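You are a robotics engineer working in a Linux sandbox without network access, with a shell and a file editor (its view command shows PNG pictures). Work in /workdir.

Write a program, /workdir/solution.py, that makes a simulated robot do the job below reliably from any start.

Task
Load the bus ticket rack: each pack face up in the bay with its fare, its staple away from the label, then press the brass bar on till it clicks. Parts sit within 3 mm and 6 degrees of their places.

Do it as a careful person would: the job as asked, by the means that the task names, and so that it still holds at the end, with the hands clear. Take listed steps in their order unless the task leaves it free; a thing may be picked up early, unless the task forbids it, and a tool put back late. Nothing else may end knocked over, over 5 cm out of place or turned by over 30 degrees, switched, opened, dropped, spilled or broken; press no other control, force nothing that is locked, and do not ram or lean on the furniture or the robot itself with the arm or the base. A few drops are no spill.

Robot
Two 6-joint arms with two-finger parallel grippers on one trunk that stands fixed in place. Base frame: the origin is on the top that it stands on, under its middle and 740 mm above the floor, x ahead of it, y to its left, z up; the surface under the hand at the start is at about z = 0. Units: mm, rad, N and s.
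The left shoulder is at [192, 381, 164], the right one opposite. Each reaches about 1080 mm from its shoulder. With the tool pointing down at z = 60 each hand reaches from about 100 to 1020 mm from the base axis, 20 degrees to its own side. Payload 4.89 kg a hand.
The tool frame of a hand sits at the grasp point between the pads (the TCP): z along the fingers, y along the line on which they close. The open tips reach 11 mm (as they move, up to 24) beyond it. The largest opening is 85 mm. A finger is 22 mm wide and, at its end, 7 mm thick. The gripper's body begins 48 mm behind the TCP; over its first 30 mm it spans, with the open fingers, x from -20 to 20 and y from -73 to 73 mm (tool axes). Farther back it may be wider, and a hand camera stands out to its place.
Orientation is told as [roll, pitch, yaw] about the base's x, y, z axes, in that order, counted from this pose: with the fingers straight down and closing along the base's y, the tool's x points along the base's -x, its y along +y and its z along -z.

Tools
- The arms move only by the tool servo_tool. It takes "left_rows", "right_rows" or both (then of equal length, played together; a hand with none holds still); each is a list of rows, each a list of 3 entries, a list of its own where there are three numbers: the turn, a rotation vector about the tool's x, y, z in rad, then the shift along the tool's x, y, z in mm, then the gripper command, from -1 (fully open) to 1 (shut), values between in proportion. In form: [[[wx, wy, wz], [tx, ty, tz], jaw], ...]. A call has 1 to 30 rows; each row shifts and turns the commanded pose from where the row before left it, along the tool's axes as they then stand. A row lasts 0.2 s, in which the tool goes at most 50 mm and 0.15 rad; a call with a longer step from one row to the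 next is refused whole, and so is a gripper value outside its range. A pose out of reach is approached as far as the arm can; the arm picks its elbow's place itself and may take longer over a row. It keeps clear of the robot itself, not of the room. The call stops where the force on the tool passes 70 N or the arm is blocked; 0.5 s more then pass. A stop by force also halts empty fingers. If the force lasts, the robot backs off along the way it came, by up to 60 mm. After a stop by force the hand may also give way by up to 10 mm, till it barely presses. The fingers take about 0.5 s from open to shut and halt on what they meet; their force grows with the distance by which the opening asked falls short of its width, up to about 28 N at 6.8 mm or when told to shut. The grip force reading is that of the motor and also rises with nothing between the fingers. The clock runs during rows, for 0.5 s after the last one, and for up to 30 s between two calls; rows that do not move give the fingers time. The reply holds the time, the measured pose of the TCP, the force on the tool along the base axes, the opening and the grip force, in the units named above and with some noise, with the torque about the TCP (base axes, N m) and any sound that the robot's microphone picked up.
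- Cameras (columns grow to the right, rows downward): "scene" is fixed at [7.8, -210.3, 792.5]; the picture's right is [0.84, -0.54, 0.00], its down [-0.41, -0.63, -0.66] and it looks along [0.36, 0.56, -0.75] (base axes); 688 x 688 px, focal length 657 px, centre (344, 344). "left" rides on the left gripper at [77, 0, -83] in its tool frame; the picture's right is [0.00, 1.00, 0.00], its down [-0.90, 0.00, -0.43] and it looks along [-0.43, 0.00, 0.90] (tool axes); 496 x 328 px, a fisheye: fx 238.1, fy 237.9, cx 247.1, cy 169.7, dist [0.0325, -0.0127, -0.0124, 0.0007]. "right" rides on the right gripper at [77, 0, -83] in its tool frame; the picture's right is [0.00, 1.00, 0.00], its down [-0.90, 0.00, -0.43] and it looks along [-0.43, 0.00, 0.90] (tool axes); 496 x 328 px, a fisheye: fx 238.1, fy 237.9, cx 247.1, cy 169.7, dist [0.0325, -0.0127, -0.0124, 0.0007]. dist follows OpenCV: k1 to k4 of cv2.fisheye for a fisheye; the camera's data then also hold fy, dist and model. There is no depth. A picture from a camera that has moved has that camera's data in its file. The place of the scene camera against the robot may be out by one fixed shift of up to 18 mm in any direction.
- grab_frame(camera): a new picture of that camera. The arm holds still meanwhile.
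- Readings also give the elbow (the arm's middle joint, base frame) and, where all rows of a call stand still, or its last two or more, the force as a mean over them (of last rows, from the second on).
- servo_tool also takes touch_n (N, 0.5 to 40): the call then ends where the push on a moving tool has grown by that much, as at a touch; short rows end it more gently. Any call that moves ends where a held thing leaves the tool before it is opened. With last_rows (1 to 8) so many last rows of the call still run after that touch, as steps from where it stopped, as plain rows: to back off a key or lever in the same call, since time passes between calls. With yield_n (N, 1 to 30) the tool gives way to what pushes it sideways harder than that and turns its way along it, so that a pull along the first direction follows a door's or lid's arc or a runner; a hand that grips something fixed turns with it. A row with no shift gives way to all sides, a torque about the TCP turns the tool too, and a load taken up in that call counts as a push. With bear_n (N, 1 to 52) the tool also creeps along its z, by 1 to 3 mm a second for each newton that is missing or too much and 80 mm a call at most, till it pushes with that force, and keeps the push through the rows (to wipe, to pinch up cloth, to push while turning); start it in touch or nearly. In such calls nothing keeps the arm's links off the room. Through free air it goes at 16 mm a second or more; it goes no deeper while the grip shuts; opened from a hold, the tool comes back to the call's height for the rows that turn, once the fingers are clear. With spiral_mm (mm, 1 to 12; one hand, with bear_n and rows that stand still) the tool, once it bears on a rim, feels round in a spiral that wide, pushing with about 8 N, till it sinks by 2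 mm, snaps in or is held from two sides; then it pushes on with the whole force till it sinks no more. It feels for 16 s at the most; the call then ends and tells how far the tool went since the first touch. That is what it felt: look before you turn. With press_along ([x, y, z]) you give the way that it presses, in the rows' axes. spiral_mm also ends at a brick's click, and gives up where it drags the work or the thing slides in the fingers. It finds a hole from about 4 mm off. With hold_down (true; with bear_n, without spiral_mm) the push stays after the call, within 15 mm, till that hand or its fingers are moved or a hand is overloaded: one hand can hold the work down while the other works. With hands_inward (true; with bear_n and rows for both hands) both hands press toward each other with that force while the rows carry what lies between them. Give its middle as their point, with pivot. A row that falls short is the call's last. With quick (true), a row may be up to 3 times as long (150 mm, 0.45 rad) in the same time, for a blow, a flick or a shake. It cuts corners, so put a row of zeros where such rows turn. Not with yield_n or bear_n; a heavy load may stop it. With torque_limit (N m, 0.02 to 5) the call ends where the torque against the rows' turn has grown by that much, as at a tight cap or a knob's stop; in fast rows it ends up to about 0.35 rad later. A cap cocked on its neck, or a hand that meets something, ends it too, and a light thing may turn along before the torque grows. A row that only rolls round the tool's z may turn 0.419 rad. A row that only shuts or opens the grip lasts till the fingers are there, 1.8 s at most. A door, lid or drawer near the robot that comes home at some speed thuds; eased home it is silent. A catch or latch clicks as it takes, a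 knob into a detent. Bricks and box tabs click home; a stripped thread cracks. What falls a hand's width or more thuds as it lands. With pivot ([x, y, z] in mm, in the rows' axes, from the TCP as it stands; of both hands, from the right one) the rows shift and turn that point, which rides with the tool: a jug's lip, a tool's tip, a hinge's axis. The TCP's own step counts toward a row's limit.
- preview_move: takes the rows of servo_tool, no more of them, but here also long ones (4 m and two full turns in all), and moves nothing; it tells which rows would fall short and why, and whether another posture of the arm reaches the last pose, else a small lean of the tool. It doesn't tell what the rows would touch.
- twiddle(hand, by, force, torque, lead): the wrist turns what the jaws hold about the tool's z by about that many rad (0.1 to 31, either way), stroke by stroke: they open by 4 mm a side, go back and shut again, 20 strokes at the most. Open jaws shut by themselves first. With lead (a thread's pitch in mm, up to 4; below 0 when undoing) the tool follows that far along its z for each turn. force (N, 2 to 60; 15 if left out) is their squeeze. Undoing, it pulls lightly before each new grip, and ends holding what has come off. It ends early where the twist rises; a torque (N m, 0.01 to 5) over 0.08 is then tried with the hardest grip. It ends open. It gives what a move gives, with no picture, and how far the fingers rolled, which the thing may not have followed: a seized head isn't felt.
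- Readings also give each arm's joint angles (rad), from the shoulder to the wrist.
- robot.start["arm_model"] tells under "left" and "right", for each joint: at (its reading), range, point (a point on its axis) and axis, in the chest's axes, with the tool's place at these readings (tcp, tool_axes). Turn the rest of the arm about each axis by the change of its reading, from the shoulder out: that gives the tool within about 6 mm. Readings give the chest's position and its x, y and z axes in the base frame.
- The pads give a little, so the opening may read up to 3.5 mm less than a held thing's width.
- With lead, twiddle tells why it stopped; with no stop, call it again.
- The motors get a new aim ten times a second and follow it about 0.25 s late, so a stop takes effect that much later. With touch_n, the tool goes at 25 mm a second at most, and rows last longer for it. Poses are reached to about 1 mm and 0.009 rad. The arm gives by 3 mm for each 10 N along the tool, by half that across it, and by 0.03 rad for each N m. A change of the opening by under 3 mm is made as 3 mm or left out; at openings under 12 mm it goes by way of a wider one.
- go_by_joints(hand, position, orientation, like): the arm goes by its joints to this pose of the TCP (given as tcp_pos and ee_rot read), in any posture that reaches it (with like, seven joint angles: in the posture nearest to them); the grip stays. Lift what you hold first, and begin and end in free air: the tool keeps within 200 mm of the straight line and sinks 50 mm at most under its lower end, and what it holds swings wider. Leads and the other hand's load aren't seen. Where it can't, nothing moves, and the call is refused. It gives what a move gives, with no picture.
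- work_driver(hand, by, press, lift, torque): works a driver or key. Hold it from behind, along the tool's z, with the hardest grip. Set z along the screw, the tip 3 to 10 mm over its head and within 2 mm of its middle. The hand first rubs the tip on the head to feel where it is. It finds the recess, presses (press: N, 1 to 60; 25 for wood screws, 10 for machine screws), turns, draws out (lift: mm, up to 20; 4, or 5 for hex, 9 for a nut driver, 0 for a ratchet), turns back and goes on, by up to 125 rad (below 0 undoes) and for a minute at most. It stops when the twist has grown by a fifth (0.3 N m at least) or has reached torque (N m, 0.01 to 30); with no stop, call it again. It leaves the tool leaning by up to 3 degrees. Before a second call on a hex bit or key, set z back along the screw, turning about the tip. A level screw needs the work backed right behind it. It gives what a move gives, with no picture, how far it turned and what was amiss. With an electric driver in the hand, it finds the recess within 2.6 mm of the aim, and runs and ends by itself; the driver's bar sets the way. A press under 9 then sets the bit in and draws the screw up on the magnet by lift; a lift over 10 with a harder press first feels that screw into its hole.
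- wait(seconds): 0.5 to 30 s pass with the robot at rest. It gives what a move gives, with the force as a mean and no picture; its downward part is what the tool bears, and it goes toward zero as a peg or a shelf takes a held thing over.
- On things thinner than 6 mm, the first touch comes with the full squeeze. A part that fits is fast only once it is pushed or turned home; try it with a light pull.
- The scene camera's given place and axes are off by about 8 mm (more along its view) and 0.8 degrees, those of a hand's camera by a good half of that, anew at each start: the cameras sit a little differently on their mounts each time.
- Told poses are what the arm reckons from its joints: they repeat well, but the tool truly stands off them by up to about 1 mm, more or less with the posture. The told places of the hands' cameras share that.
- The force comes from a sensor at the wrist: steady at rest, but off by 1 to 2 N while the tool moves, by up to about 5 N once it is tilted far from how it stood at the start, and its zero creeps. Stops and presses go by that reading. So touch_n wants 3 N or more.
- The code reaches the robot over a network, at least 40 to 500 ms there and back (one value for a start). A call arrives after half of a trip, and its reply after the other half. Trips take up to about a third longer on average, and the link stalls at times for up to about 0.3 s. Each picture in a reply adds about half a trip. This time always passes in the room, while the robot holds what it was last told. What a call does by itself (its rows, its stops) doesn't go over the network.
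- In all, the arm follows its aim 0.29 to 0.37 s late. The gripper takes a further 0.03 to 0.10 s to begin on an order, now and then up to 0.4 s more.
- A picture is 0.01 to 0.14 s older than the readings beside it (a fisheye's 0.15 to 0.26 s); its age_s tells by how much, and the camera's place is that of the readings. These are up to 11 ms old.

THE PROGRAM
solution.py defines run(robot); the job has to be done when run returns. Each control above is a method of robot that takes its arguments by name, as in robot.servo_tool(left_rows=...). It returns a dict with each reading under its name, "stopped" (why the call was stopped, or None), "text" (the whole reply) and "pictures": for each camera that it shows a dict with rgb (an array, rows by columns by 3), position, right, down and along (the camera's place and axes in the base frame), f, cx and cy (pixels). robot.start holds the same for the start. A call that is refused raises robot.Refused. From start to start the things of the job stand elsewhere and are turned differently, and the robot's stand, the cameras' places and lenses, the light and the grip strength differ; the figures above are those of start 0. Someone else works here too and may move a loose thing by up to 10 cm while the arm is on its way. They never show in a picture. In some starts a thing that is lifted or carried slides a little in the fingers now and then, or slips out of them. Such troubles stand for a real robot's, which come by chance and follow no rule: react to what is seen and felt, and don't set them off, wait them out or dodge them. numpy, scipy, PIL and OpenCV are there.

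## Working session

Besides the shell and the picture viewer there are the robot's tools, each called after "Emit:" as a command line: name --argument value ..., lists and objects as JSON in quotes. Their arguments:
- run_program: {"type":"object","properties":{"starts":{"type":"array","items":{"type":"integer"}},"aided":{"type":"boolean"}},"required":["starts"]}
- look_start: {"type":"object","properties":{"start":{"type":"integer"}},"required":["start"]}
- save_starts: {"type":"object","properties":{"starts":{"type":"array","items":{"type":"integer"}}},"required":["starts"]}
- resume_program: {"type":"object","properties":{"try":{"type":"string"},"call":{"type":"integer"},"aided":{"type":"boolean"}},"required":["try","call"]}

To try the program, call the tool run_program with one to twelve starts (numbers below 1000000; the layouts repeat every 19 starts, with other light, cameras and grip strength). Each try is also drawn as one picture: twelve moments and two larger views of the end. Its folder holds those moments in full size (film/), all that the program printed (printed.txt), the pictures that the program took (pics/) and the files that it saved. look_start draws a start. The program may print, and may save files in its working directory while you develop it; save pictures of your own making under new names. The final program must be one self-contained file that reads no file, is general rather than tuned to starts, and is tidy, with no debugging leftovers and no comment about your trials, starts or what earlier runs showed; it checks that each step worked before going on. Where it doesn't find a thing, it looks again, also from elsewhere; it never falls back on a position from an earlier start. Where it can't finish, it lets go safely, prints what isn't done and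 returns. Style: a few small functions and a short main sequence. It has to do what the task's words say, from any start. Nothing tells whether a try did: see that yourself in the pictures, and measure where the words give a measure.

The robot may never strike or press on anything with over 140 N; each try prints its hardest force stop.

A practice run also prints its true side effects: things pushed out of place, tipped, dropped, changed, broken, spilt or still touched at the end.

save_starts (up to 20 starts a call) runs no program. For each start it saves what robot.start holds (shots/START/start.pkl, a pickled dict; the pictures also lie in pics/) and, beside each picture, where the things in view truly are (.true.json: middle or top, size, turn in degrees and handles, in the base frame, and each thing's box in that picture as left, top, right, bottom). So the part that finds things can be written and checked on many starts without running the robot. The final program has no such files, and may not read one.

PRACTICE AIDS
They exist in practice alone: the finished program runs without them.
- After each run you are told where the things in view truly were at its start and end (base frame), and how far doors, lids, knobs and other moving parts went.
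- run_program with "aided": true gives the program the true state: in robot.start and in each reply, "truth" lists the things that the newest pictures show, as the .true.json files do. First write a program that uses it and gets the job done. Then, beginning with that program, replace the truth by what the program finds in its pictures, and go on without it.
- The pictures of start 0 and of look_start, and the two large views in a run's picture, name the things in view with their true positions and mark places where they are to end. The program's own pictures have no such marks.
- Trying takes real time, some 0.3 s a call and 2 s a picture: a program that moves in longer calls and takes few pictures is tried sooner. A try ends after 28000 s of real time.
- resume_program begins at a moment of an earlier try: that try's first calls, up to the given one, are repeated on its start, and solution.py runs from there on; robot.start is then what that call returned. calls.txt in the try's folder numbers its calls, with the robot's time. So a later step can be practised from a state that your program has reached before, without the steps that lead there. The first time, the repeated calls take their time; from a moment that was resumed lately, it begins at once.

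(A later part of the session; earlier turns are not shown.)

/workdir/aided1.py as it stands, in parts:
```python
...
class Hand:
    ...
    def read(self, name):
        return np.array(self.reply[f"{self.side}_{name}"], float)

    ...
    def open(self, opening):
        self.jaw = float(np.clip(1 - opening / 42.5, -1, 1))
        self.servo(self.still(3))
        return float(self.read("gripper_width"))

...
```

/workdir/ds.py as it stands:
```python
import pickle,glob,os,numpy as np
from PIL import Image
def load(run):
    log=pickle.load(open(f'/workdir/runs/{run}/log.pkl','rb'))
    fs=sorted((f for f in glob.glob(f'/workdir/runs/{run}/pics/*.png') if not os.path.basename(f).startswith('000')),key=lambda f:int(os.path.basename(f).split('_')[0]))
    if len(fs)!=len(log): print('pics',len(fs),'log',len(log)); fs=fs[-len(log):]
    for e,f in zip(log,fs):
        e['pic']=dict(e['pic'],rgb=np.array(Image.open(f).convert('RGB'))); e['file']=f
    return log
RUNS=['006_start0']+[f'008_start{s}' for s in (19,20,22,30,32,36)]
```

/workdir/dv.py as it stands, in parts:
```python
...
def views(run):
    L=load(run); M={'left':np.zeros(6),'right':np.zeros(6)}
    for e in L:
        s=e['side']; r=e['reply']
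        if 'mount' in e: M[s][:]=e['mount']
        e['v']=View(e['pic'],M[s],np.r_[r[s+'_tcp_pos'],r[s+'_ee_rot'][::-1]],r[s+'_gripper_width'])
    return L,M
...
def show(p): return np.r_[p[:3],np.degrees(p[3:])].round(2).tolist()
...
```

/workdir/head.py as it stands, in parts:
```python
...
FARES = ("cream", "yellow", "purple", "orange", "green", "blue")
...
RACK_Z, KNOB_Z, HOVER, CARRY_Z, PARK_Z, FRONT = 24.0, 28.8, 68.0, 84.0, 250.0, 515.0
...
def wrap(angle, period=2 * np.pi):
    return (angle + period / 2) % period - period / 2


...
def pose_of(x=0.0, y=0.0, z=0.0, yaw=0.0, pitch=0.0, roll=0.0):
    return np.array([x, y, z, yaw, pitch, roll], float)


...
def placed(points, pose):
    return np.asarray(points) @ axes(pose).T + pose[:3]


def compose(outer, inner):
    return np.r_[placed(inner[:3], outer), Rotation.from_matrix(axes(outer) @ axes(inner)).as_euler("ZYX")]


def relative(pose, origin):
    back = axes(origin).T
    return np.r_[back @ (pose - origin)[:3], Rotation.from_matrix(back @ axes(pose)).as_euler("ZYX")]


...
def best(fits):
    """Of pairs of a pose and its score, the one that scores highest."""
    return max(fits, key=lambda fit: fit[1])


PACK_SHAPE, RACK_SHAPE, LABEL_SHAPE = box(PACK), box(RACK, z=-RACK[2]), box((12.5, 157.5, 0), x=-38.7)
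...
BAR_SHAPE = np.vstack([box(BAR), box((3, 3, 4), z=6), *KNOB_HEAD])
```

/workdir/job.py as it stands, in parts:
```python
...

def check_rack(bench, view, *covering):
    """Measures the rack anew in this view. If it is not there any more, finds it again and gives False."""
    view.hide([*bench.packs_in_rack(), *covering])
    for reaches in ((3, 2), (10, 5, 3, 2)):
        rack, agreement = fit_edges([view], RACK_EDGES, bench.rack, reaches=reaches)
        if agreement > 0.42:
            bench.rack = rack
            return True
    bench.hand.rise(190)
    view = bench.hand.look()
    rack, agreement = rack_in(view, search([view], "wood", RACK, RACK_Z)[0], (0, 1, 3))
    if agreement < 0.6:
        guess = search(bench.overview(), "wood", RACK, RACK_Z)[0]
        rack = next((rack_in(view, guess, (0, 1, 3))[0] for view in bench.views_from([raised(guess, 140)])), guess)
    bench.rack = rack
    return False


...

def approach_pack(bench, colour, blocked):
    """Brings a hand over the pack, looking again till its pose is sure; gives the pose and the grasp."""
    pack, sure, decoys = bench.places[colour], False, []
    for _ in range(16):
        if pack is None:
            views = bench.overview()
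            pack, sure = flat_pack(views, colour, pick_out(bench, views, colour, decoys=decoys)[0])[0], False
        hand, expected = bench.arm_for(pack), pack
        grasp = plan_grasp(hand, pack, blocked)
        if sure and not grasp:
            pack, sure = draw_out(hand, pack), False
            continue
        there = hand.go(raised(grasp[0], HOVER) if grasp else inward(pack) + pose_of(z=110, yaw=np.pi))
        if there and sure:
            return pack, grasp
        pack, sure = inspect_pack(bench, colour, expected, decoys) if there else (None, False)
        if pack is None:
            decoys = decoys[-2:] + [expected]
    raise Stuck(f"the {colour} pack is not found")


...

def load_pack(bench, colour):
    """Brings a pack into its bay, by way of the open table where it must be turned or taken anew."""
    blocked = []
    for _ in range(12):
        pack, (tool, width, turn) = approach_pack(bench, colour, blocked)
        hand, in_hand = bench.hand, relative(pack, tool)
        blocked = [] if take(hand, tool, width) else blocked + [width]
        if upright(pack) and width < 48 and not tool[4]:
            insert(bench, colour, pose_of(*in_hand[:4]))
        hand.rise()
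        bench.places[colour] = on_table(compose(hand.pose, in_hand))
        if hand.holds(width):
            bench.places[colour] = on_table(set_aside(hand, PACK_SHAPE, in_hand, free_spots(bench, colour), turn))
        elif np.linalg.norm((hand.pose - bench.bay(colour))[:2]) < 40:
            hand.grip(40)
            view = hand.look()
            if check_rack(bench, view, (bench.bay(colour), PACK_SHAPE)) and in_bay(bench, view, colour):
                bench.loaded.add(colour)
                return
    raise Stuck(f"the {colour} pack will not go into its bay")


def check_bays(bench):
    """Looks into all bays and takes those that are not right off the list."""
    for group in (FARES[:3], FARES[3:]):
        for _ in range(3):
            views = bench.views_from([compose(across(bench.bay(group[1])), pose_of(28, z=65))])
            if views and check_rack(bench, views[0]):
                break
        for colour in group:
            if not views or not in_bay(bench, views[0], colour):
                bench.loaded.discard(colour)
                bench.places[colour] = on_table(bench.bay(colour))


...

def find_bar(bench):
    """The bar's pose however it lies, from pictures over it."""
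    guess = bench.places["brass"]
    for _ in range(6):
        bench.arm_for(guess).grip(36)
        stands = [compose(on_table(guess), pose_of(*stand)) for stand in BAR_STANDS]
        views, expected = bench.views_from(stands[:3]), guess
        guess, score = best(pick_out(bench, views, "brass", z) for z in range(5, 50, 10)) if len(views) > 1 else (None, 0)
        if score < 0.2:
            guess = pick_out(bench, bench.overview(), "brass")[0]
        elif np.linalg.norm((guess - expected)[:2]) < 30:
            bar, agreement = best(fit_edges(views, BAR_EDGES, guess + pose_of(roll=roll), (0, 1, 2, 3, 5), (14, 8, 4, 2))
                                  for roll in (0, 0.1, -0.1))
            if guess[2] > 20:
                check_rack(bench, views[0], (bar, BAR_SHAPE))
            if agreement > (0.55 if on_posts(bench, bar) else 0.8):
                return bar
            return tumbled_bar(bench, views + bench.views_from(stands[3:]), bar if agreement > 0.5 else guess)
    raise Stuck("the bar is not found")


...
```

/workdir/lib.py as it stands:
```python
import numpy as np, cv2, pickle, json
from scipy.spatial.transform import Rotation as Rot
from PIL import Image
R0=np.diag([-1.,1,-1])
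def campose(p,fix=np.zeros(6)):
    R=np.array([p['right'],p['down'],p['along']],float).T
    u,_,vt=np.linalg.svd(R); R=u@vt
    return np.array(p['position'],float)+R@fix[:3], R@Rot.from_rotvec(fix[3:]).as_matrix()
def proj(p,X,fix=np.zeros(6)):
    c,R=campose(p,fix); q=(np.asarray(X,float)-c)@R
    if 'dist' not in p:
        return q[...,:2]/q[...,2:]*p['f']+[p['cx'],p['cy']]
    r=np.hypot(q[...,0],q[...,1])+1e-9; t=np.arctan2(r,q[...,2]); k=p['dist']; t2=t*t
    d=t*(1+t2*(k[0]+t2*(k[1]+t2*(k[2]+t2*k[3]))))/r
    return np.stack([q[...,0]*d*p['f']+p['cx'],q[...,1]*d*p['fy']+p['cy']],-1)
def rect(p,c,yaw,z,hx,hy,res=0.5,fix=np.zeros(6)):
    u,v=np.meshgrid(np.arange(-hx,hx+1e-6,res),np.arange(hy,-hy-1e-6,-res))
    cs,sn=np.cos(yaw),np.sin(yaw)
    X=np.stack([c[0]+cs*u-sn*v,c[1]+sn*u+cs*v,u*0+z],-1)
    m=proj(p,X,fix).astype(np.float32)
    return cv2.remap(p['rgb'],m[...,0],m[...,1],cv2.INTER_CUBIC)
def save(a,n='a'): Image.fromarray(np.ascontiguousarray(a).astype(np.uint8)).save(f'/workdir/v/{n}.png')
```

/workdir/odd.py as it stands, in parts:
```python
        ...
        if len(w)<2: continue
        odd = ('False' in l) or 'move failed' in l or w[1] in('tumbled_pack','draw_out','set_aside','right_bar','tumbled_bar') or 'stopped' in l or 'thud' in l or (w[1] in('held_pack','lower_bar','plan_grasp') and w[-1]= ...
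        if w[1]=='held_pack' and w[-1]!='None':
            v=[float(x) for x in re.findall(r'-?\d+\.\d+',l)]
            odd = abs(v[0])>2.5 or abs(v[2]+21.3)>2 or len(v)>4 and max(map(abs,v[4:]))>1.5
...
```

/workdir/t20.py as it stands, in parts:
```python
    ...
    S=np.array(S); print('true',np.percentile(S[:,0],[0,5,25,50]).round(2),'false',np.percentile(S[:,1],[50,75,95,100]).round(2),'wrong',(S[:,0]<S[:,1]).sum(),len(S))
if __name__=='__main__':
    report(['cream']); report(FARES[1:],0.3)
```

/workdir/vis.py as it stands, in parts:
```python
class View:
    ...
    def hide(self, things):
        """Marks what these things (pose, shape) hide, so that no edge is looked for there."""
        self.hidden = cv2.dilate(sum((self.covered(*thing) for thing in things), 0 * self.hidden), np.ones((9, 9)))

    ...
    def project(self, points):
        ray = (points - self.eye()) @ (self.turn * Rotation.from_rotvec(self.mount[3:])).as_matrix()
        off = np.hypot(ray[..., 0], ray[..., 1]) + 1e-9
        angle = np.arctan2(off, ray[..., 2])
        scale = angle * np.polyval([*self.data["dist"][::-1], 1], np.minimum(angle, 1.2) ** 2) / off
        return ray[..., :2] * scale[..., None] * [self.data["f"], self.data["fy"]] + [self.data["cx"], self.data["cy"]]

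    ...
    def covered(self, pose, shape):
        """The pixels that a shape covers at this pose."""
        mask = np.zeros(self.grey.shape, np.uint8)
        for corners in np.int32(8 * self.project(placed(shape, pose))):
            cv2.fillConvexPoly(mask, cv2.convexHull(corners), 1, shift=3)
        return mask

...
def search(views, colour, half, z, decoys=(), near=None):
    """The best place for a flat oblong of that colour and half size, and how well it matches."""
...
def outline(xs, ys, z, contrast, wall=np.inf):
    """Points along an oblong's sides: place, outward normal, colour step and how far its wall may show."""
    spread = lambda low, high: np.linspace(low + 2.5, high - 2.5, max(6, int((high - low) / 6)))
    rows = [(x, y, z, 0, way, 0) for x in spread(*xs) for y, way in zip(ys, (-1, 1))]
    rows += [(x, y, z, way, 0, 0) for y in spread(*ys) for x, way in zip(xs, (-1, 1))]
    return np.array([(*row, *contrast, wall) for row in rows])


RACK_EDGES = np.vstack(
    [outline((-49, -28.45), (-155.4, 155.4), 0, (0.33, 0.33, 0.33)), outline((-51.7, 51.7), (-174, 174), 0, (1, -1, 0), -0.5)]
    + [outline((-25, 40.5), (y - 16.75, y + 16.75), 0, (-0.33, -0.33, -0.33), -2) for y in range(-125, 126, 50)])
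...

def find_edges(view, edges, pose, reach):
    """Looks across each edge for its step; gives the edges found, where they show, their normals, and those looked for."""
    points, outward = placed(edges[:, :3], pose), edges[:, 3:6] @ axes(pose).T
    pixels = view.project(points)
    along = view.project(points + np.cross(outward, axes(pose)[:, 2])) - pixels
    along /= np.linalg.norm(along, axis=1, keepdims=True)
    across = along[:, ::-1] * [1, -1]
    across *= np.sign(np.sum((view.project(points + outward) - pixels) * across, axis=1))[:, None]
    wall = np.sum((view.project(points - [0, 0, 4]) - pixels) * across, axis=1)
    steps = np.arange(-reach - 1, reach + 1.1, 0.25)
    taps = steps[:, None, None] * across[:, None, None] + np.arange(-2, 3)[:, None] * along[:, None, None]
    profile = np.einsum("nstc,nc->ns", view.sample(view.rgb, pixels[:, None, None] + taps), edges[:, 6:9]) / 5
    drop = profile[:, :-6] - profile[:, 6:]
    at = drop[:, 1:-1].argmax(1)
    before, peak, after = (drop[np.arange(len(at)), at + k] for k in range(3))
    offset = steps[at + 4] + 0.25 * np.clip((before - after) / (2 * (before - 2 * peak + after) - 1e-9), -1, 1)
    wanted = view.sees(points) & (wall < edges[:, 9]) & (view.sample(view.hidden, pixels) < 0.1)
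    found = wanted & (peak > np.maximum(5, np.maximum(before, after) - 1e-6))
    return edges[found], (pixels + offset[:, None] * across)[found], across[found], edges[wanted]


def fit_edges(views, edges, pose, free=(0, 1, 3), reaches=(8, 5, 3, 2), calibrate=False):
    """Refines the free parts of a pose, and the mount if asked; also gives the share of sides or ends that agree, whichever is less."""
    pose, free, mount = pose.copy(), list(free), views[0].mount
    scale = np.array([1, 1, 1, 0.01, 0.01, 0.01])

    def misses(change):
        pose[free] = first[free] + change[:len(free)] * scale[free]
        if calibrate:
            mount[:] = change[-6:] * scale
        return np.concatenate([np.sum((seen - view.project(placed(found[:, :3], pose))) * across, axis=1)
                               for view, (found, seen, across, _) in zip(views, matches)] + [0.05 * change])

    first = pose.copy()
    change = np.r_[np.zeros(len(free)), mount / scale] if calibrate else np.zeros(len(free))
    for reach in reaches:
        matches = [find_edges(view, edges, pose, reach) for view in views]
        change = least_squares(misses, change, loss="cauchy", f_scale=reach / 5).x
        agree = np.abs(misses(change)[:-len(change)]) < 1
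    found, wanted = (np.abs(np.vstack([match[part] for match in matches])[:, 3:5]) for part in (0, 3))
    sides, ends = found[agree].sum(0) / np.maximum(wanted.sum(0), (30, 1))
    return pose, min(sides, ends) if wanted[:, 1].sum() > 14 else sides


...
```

View /workdir/v/a.png

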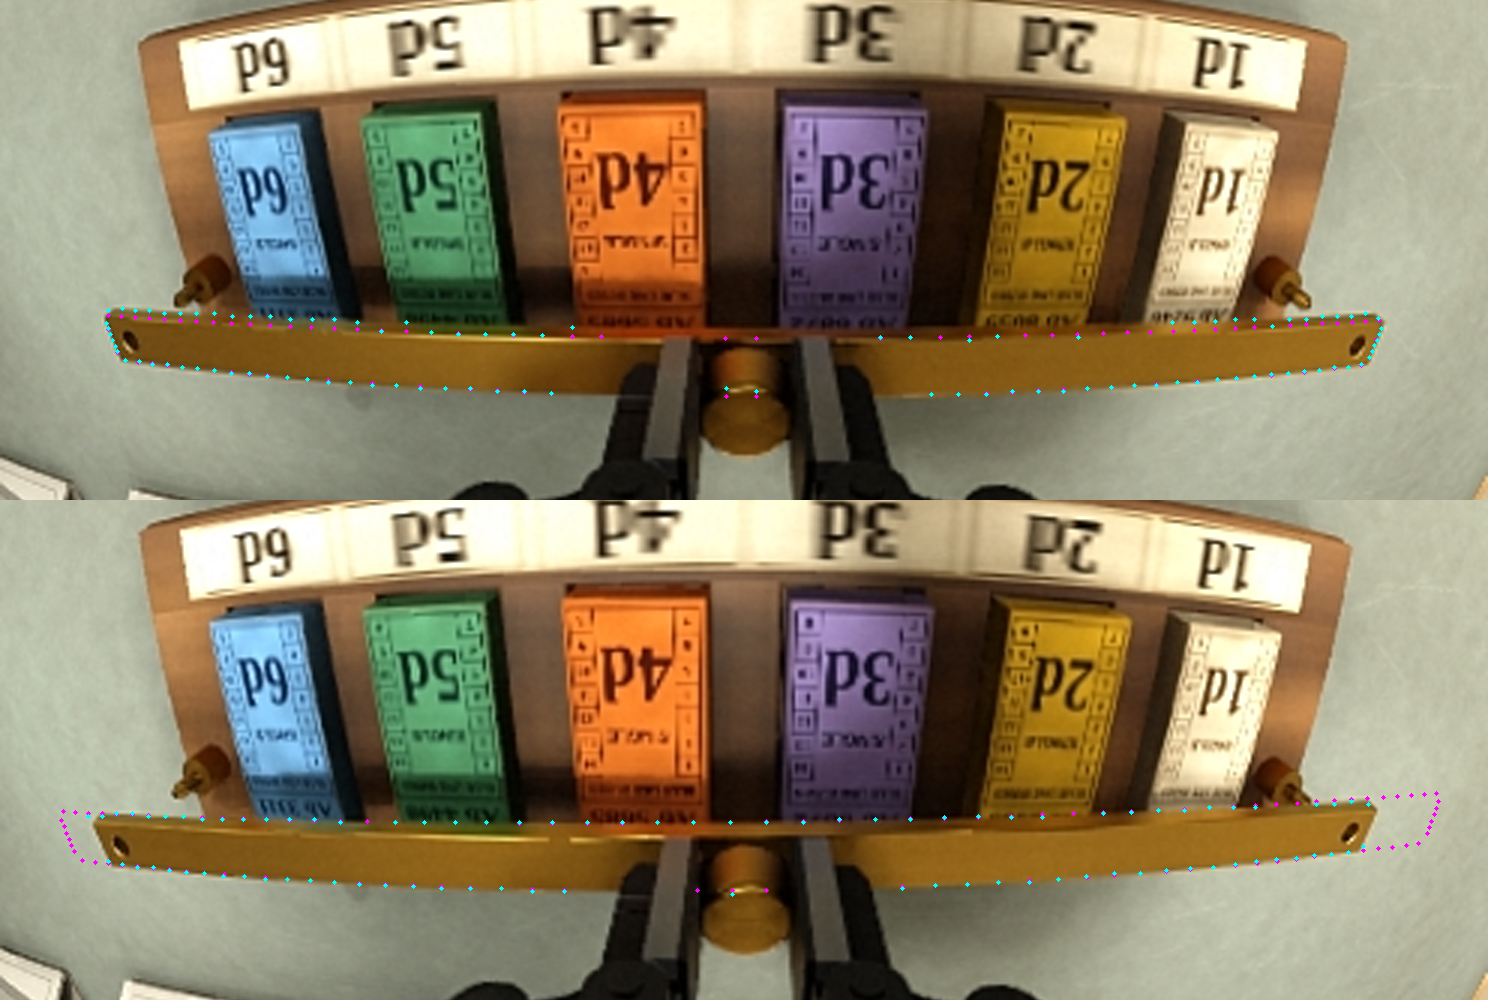

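```bash
cd /workdir && cat > t24.py <<'E'
from dv import *
ims=[]
def draw(v,E,b,reach=2):
    im=cv2.resize(v.data['rgb'],None,fx=3,fy=3,interpolation=cv2.INTER_CUBIC)
    f,seen,ac,w=find_edges(v,E,b,reach)
    for p in v.project(placed(w[:,:3],b)): cv2.circle(im,tuple(np.int32((p+0.5)*3-0.5)),2,(255,0,255),-1)
    for p in seen: cv2.circle(im,tuple(np.int32((p+0.5)*3-0.5)),2,(0,255,255),-1)
    return im
L,M=views('023_start173')
v=L[38]['v']; P=lambda *a: pose_of(*a[:3],*np.radians(a[3:]))
rack=P(378.1,248.1,24,0.4)
bays=[(compose(rack, pose_of(7.75, 125 - 50 * k, 3)),PACK_SHAPE) for k in range(6)]
v.hide(bays+[(P(399.5,248.5,65.5,0.3),BAR_SHAPE)])
for r in ((3,2),(2,),(10,5,3,2)): 
    p,a=fit_edges([v],RACK_EDGES,rack,reaches=r); print(show(p),a)
p,a=fit_edges([v],RACK_EDGES,rack,reaches=(3,2))
save(np.vstack([draw(v,RACK_EDGES,rack)[180:660],draw(v,RACK_EDGES,p)[180:660]]))
E
python3 t24.py
```

```text
[380.02, 247.76, 24.0, 0.39, 0.0, 0.0] 0.8148148148148148
[378.11, 247.72, 24.0, 0.38, 0.0, 0.0] 0.7837837837837838
[380.02, 247.77, 24.0, 0.39, 0.0, 0.0] 0.8333333333333334
```

View /workdir/v/a.png

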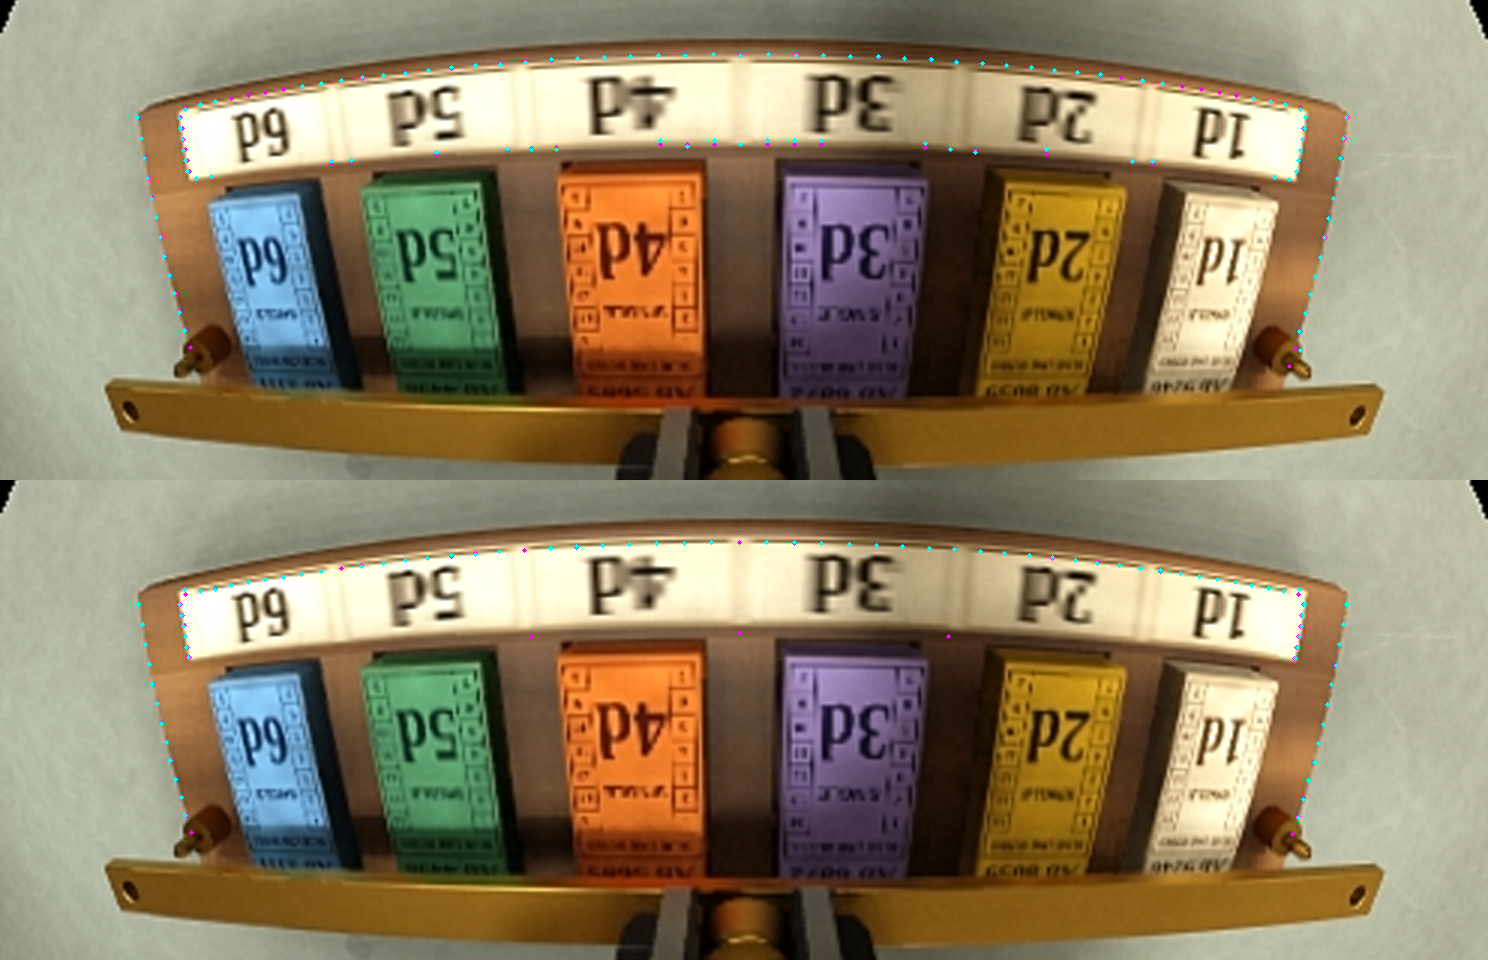

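```bash
cd /workdir && cat > t25.py <<'E'
# collect check_rack cases and held-bar cases from traces
from dv import *
import glob,re,sys
def P(s):
    v=[float(x) for x in re.findall(r'-?\d+\.\d+',s)]
    return v
def pose_txt(s):
    v=P(re.search(r'\(([^)]*)\)',s).group(1)); v=v+[0]*(6-len(v)); return np.r_[v[:3],np.radians(v[3:])]
def cases(run):
    L,M=views(run); T=open(f'/workdir/runs/{run}/trace.txt').read().split('\n')
    loaded=set(); out=[]; bars=[]; last=None; fe=[]; held=None; looks=[]; colour=None
    for l in T:
        w=l.split()
        if len(w)<2: continue
        if w[1]=='look': last=int(w[2]); fe=[]; looks.append(last)
        if w[1]=='fit_edges': fe.append((pose_txt(l),P(l)[-1]))
        if w[1]=='held_pack' and w[-1]!='None': held=pose_txt(l)
        if w[1]=='approach_pack': colour=w[2]
        if w[1]=='load_pack': loaded.add(w[2])
        if w[1]=='check_rack' and w[-1]=='True':
            tag=L[last]['tag'].split('/')[-1]; rack=fe[-1][0]; i=last
            bay=lambda c: compose(rack,pose_of(7.75,125-50*FARES.index(c),3))
            things=[(bay(c),PACK_SHAPE) for c in loaded]
            if tag=='insert': things.append((compose(L[i]['v'].tool,held),PACK_SHAPE))
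            elif tag=='load_pack': things.append((bay(colour),PACK_SHAPE))
            elif tag=='lower_bar': things.append((fe[0][0],BAR_SHAPE)); bars.append((L[i]['v'],fe[0][0],L[i]['side'],rack))
            elif tag=='find_bar': i=looks[-3]; things.append((best(fe[:3])[0],BAR_SHAPE))
            out.append((tag,L[i]['v'],L[i]['side'],rack,things))
    return out,bars
RUNLIST=sorted(p.split('/')[-2] for p in glob.glob('/workdir/runs/02[1-3]_*/trace.txt'))
if __name__=='__main__':
    src=open('vis.py').read()
    base=find_edges
    def variant(wide):
        code=src[src.index('def find_edges'):src.index('def fit_edges')]
        if wide:
            code=code.replace("steps = np.arange(-reach - 1, reach + 1.1, 0.25)","steps = np.arange(-reach - 1 - %g, reach + 1.1 + %g, 0.25)"%(wide/4,wide/4))
            code=code.replace("    at = drop[:, 1:-1].argmax(1)\n","    sums = np.cumsum(profile, 1); n = %d\n    broad = np.array([(sums[:, k + n + 1] - sums[:, max(k - 1, 0)] - sums[:, k + 2 * n + 6] + sums[:, k + n + 4]) / (n + 2) for k in range(drop.shape[1] - 2 * n)]).T\n    drop, steps = drop[:, n:-n], steps[n:]\n    crest = (drop[:, 1:-1] >= drop[:, :-2]) & (drop[:, 1:-1] >= drop[:, 2:])\n    at = ((drop + broad)[:, 1:-1] - 1000 * ~crest).argmax(1)\n"%wide)
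        g=dict(globals()); exec(code,g); return g['find_edges']
    import dv
    V={'V0':(9,0),'d5':(5,0),'d3':(3,0),'w8':(9,8),'d5w8':(5,8)}
    res={k:[] for k in V}; rng=np.random.default_rng(0)
    for run in RUNLIST:
        C,_=cases(run)
        for side in ('left','right'):
            S=[c for c in C if c[2]==side]
            if len(S)<4: continue
            ref=np.median([np.r_[c[3][:3],wrap(c[3][3]-S[0][3][3])+S[0][3][3],0,0] for c in S],0)
            for tag,v,_,rack,things in S:
                cov=sum((v.covered(*t) for t in things),np.zeros(v.grey.shape,np.float32))
                for dx in (-0.7,0.7):
                    for k,(d,w) in V.items():
                        dv.find_edges=variant(w); v.hidden=cv2.dilate(cov,np.ones((d,d)))
                        p,a=dv.fit_edges([v],RACK_EDGES,ref+pose_of(dx),reaches=(3,2))
                        e=relative(p,ref); res[k].append((run,tag,e[0],e[1],np.degrees(e[3]),a))
    pickle.dump(res,open('v/res25.pkl','wb'))
    for tag in ('insert','load_pack','check_bays','lower_bar','find_bar'):
        for k in V:
            a=np.array([r[2:] for r in res[k] if r[1]==tag])
            print(tag,k,len(a),'mean',a.mean(0).round(2),'sd',a.std(0).round(2),'max',np.abs(a[:,:3]).max(0).round(2),'>0.8:',(np.abs(a[:,0])>0.8).sum(),'minagree',a[:,3].min().round(2))
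E
time python3 t25.py
```

```text
insert V0 378 mean [-0.07 -0.04 -0.01  0.88] sd [0.32 0.25 0.08 0.08] max [1.43 0.96 0.39] >0.8: 18 minagree 0.6
insert d5 378 mean [-0.1  -0.04 -0.01  0.88] sd [0.31 0.25 0.07 0.08] max [1.44 0.96 0.4 ] >0.8: 17 minagree 0.56
insert d3 378 mean [-0.1  -0.04 -0.01  0.88] sd [0.31 0.25 0.07 0.08] max [1.41 0.96 0.19] >0.8: 16 minagree 0.54
insert w8 378 mean [-0.09 -0.04 -0.01  0.93] sd [0.31 0.25 0.08 0.05] max [1.35 0.92 0.36] >0.8: 17 minagree 0.7
insert d5w8 378 mean [-0.11 -0.05 -0.01  0.93] sd [0.31 0.25 0.07 0.05] max [1.39 0.92 0.38] >0.8: 17 minagree 0.7
load_pack V0 370 mean [ 0.01 -0.03 -0.01  0.89] sd [0.22 0.22 0.08 0.08] max [1.7  0.95 0.39] >0.8: 1 minagree 0.46
load_pack d5 370 mean [-0.03 -0.03 -0.01  0.88] sd [0.2  0.23 0.08 0.07] max [0.76 0.95 0.36] >0.8: 0 minagree 0.62
load_pack d3 370 mean [-0.03 -0.02 -0.01  0.88] sd [0.2  0.23 0.08 0.07] max [0.77 0.95 0.36] >0.8: 0 minagree 0.65
load_pack w8 370 mean [-0.01 -0.03 -0.01  0.93] sd [0.2  0.22 0.09 0.05] max [0.84 0.96 0.45] >0.8: 1 minagree 0.55
load_pack d5w8 370 mean [-0.04 -0.02 -0.01  0.93] sd [0.2  0.23 0.08 0.05] max [0.77 0.95 0.3 ] >0.8: 0 minagree 0.73
check_bays V0 132 mean [-0.09  0.01 -0.02  0.88] sd [0.23 0.18 0.09 0.06] max [0.96 0.44 0.36] >0.8: 4 minagree 0.7
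check_bays d5 132 mean [-0.12  0.   -0.02  0.87] sd [0.23 0.19 0.09 0.07] max [0.97 0.44 0.37] >0.8: 4 minagree 0.71
check_bays d3 132 mean [-0.12  0.01 -0.01  0.88] sd [0.23 0.19 0.09 0.06] max [0.97 0.45 0.35] >0.8: 4 minagree 0.71
check_bays w8 132 mean [-0.1   0.01 -0.02  0.91] sd [0.23 0.18 0.09 0.07] max [0.97 0.45 0.39] >0.8: 4 minagree 0.67
check_bays d5w8 132 mean [-0.12  0.01 -0.01  0.91] sd [0.22 0.19 0.1  0.06] max [0.94 0.45 0.39] >0.8: 4 minagree 0.68
lower_bar V0 76 mean [ 0.11  0.07 -0.02  0.78] sd [0.37 0.23 0.1  0.1 ] max [1.84 0.71 0.42] >0.8: 6 minagree 0.5
lower_bar d5 76 mean [-0.02  0.07 -0.01  0.79] sd [0.24 0.23 0.05 0.1 ] max [1.03 0.69 0.16] >0.8: 2 minagree 0.42
lower_bar d3 76 mean [-0.02  0.07 -0.01  0.79] sd [0.24 0.23 0.05 0.1 ] max [1.03 0.7  0.16] >0.8: 2 minagree 0.42
lower_bar w8 76 mean [ 0.07  0.06 -0.02  0.86] sd [0.37 0.22 0.09 0.09] max [1.85 0.7  0.41] >0.8: 5 minagree 0.5
lower_bar d5w8 76 mean [-0.03  0.07 -0.    0.88] sd [0.24 0.23 0.05 0.08] max [1.07 0.72 0.17] >0.8: 2 minagree 0.49
find_bar V0 78 mean [-0.07  0.01 -0.02  0.79] sd [0.24 0.19 0.06 0.08] max [0.7  0.63 0.34] >0.8: 0 minagree 0.63
find_bar d5 78 mean [-0.21  0.03  0.03  0.8 ] sd [0.23 0.19 0.06 0.08] max [0.77 0.64 0.29] >0.8: 0 minagree 0.63
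find_bar d3 78 mean [-0.21  0.03  0.03  0.8 ] sd [0.23 0.19 0.06 0.08] max [0.77 0.64 0.29] >0.8: 0 minagree 0.64
find_bar w8 78 mean [-0.1   0.01 -0.02  0.87] sd [0.23 0.19 0.06 0.07] max [0.7  0.63 0.23] >0.8: 0 minagree 0.69
find_bar d5w8 78 mean [-0.21  0.03  0.03  0.88] sd [0.22 0.19 0.04 0.06] max [0.75 0.63 0.13] >0.8: 0 minagree 0.72
real	2m40.264s
user	2m40.487s
sys	0m2.729s
```

```bash
cd /workdir && cat > t26.py <<'E'
from t25 import *
import dv
res=pickle.load(open('v/res25.pkl','rb'))
print(sorted([(round(r[5],2),r[0],r[1]) for r in res['d5']])[:10])
src=open('vis.py').read()
code=src[src.index('def find_edges'):src.index('def fit_edges')].replace("(wall < edges[:, 9])","(wall > edges[:, 9]) & (wall < edges[:, 10])")
g=dict(globals()); exec(code,g); dv.find_edges=g['find_edges']
def out2(xs,ys,z,c,wall): 
    o=outline(xs,ys,z,c); return np.c_[o[:,:9],np.tile(wall,(len(o),1))]
C=(0.5,0.5,-1)
V={'old':out2((-7,7),(-169,169),2.5,C,(-99,99))}
for t in (3,4,5):
    V[f't{t}']=np.vstack([out2((-7,7),(-169,169),2.5,C,(-99,0)),out2((-7,7),(-169,169),2.5-t,C,(0,99))])
R={k:[] for k in V}
for run in RUNLIST:
    _,B=cases(run)
    for v,bar,side,rack in B:
        s=run[4:]
        for k,E in V.items():
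            g0=compose(v.tool,pose_of(0,0,-KNOB_Z)); g0[3]=bar[3]
            p,a=dv.fit_edges([v],E,g0,(0,2,3),(12,6,3,2)); r=relative(p,v.tool); R[k].append((r[0],r[2],np.degrees(r[3]),a))
            s+=f' | {k} {r[0]:5.1f} {r[2]:5.1f} {np.degrees(r[3]):4.1f} {a:.2f}'
        print(s)
for k in V: a=np.array(R[k]); print(k,np.median(a,0).round(2),(1.48*np.median(np.abs(a-np.median(a,0)),0)).round(2))
E
time python3 t26.py
```

```text
[(np.float64(0.42), '023_start173', 'lower_bar'), (np.float64(0.51), '021_start113', 'lower_bar'), (np.float64(0.51), '021_start113', 'lower_bar'), (np.float64(0.56), '021_start68', 'insert'), (np.float64(0.62), '022_start166', 'load_pack'), (np.float64(0.63), '021_start131', 'find_bar'), (np.float64(0.63), '021_start131', 'lower_bar'), (np.float64(0.63), '021_start131', 'lower_bar'), (np.float64(0.64), '023_start181', 'lower_bar'), (np.float64(0.65), '022_start165', 'insert')]
start113 | old  -0.8 -27.9 -0.4 0.49 | t3  -0.9 -27.8 -0.4 0.90 | t4   0.2 -28.9 -0.4 0.88 | t5   0.7 -28.9 -0.1 0.70
start131 | old  -1.1 -28.2  0.2 0.52 | t3  -0.9 -28.3  0.1 0.84 | t4  -0.5 -28.4  0.1 0.81 | t5  -0.1 -28.4 -0.1 0.62
start146 | old  -0.0 -28.6 -0.1 0.56 | t3  -0.4 -28.5 -0.2 0.78 | t4  -0.1 -28.6 -0.1 0.91 | t5   0.2 -28.7 -0.1 0.88
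start57 | old  -1.2 -29.0 -0.2 0.74 | t3  -0.9 -29.1 -0.2 0.69 | t4  -0.6 -29.3 -0.2 0.65 | t5  -0.2 -29.3 -0.4 0.45
start71 | old  -0.2 -28.8  0.2 0.70 | t3  -0.7 -28.5  0.3 0.86 | t4  -0.2 -28.8  0.3 0.91 | t5   0.3 -29.1  0.3 0.82
start158 | old   0.5 -28.8 -0.1 0.65 | t3   0.4 -28.7 -0.1 0.81 | t4   0.7 -28.9 -0.1 0.90 | t5   1.0 -28.9 -0.0 0.85
start159 | old  -0.4 -27.8  0.2 0.54 | t3  -0.6 -27.7  0.2 0.88 | t4   0.9 -29.3  0.2 0.89 | t5   1.3 -29.6  0.3 0.82
start160 | old  -1.0 -27.9 -0.1 0.63 | t3  -1.3 -27.7 -0.1 0.86 | t4  -0.2 -28.8 -0.1 0.91 | t5   0.3 -29.2 -0.1 0.87
start161 | old  -2.6 -25.9 -0.0 0.53 | t3  -2.7 -25.9 -0.0 0.91 | t4  -0.3 -29.0 -0.0 0.93 | t5   0.2 -29.3 -0.0 0.88
start161 | old  -1.7 -26.6  0.1 0.56 | t3  -1.8 -26.5  0.1 0.90 | t4  -0.7 -27.9  0.1 0.89 | t5  -0.2 -28.2  0.0 0.83
start162 | old   0.3 -29.2  0.4 0.69 | t3   0.1 -29.2  0.4 0.75 | t4   0.4 -29.2  0.4 0.76 | t5   0.8 -29.4  0.3 0.65
start163 | old  -2.4 -28.0  0.0 0.41 | t3  -0.4 -27.9  0.0 0.75 | t4   0.1 -28.1  0.1 0.81 | t5   0.7 -28.1  0.1 0.79
start163 | old  -0.4 -28.0  0.0 0.42 | t3  -0.7 -27.9 -0.0 0.76 | t4   0.0 -28.3  0.0 0.80 | t5   0.6 -28.5  0.1 0.77
start164 | old  -1.9 -28.5 -0.7 0.60 | t3  -2.1 -28.4 -0.7 0.86 | t4  -1.8 -28.6 -0.7 0.92 | t5  -1.3 -28.8 -0.7 0.88
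start165 | old   0.1 -28.9  0.2 0.62 | t3  -0.1 -28.7  0.1 0.84 | t4   0.2 -28.9  0.2 0.93 | t5   1.2 -30.0  0.2 0.87
start166 | old  -1.1 -27.7 -0.5 0.60 | t3  -1.0 -27.8 -0.5 0.78 | t4   0.6 -29.5 -0.5 0.79 | t5   1.1 -29.8 -0.6 0.71
start167 | old  -0.1 -28.5  0.1 0.61 | t3  -0.6 -28.2  0.0 0.93 | t4  -0.0 -28.6  0.1 0.92 | t5   1.0 -29.7  0.1 0.91
start168 | old  -0.6 -28.2 -0.3 0.59 | t3  -0.4 -28.2 -0.2 0.82 | t4  -0.2 -28.3 -0.2 0.79 | t5   0.2 -28.5 -0.3 0.72
start169 | old   0.0 -28.2  0.1 0.62 | t3  -0.5 -27.6  0.1 0.82 | t4   0.2 -28.3  0.1 0.84 | t5   0.6 -28.6  0.1 0.77
start170 | old  -1.0 -28.7 -0.4 0.61 | t3  -1.1 -28.6 -0.3 0.85 | t4  -0.8 -28.8 -0.3 0.79 | t5  -0.5 -29.0 -0.4 0.72
start171 | old  -0.7 -28.4  0.1 0.55 | t3  -0.4 -28.6  0.1 0.86 | t4   0.0 -28.8  0.0 0.77 | t5   0.4 -28.9  0.4 0.59
start172 | old   0.1 -28.0 -0.1 0.62 | t3  -0.2 -27.8 -0.0 0.86 | t4   0.1 -28.0 -0.0 0.94 | t5   0.6 -28.2 -0.1 0.87
start173 | old  -0.5 -28.9  0.1 0.61 | t3  -0.7 -28.8  0.1 0.92 | t4  -0.4 -28.9  0.1 0.95 | t5  -0.0 -29.1  0.1 0.93
start173 | old -12.9 -14.2 -0.8 0.82 | t3  -4.4 -25.9 -0.9 0.91 | t4   0.5 -33.0 -0.8 0.96 | t5   1.1 -33.4 -0.8 0.94
start173 | old  -1.9 -29.2 -0.0 0.51 | t3  -1.9 -29.2 -0.0 0.95 | t4  -1.4 -29.6 -0.0 0.96 | t5  -1.0 -29.6 -0.2 0.77
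start173 | old  -5.4 -24.2  1.3 0.49 | t3  -4.8 -24.6  1.2 0.88 | t4   0.9 -32.9  1.2 0.94 | t5   1.4 -33.1  1.2 0.90
start173 | old -12.0 -15.1  1.3 0.82 | t3  -4.6 -25.1  1.4 0.85 | t4   0.9 -33.0  1.3 0.94 | t5   1.4 -33.4  1.3 0.90
start173 | old -11.8 -15.5  1.5 0.82 | t3  -0.1 -32.2  1.4 0.94 | t4   0.7 -33.0  1.5 0.90 | t5   1.3 -33.6  1.5 0.85
start173 | old   0.2 -29.1  0.0 0.57 | t3  -0.0 -29.0  0.0 0.86 | t4   0.2 -29.1  0.0 0.89 | t5   0.6 -29.2  0.1 0.90
start174 | old   0.3 -29.0 -0.3 0.64 | t3  -0.1 -28.8 -0.4 0.86 | t4   0.3 -29.0 -0.3 0.92 | t5   0.8 -29.2 -0.3 0.88
start175 | old  -0.1 -28.0 -0.1 0.64 | t3  -0.5 -27.8 -0.2 0.82 | t4   0.5 -28.9 -0.2 0.91 | t5   0.9 -29.3 -0.1 0.85
start176 | old  -0.2 -28.7  0.2 0.58 | t3  -0.5 -28.4  0.2 0.86 | t4  -0.1 -28.7  0.2 0.91 | t5   0.4 -29.1  0.2 0.89
start177 | old  -0.1 -28.5  0.2 0.62 | t3  -0.4 -28.4  0.1 0.91 | t4  -0.0 -28.5  0.2 0.96 | t5   0.5 -28.8  0.2 0.97
start178 | old  -0.8 -27.7 -0.3 0.66 | t3  -1.0 -27.5 -0.3 0.89 | t4   0.2 -28.9 -0.3 0.88 | t5   0.8 -29.3 -0.3 0.86
start179 | old  -1.3 -27.6  0.1 0.61 | t3  -1.4 -27.6  0.1 0.86 | t4  -0.1 -29.0  0.1 0.91 | t5   0.4 -29.4  0.2 0.85
start179 | old  -0.4 -28.5  0.1 0.59 | t3  -0.6 -28.5  0.1 0.91 | t4  -0.3 -28.6  0.1 0.91 | t5   0.1 -28.7  0.1 0.87
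start180 | old  -0.5 -28.1 -0.3 0.69 | t3  -0.9 -27.9 -0.3 0.85 | t4   0.8 -29.9 -0.3 0.85 | t5   1.4 -30.3 -0.3 0.83
start181 | old   2.6 -28.2  0.1 0.59 | t3   2.5 -28.1  0.0 0.78 | t4   3.5 -29.1  0.1 0.81 | t5   4.0 -29.3  0.2 0.78
old [ -0.55 -28.22   0.04   0.61] [0.85 0.67 0.2  0.06]
t3 [-6.500e-01 -2.823e+01  1.000e-02  8.600e-01] [0.48 0.71 0.24 0.05]
t4 [  0.09 -28.88   0.04   0.9 ] [0.5  0.47 0.24 0.05]
t5 [  0.6  -29.18   0.05   0.85] [0.56 0.56 0.27 0.07]
real	1m2.326s
user	1m1.756s
sys	0m0.619s
```

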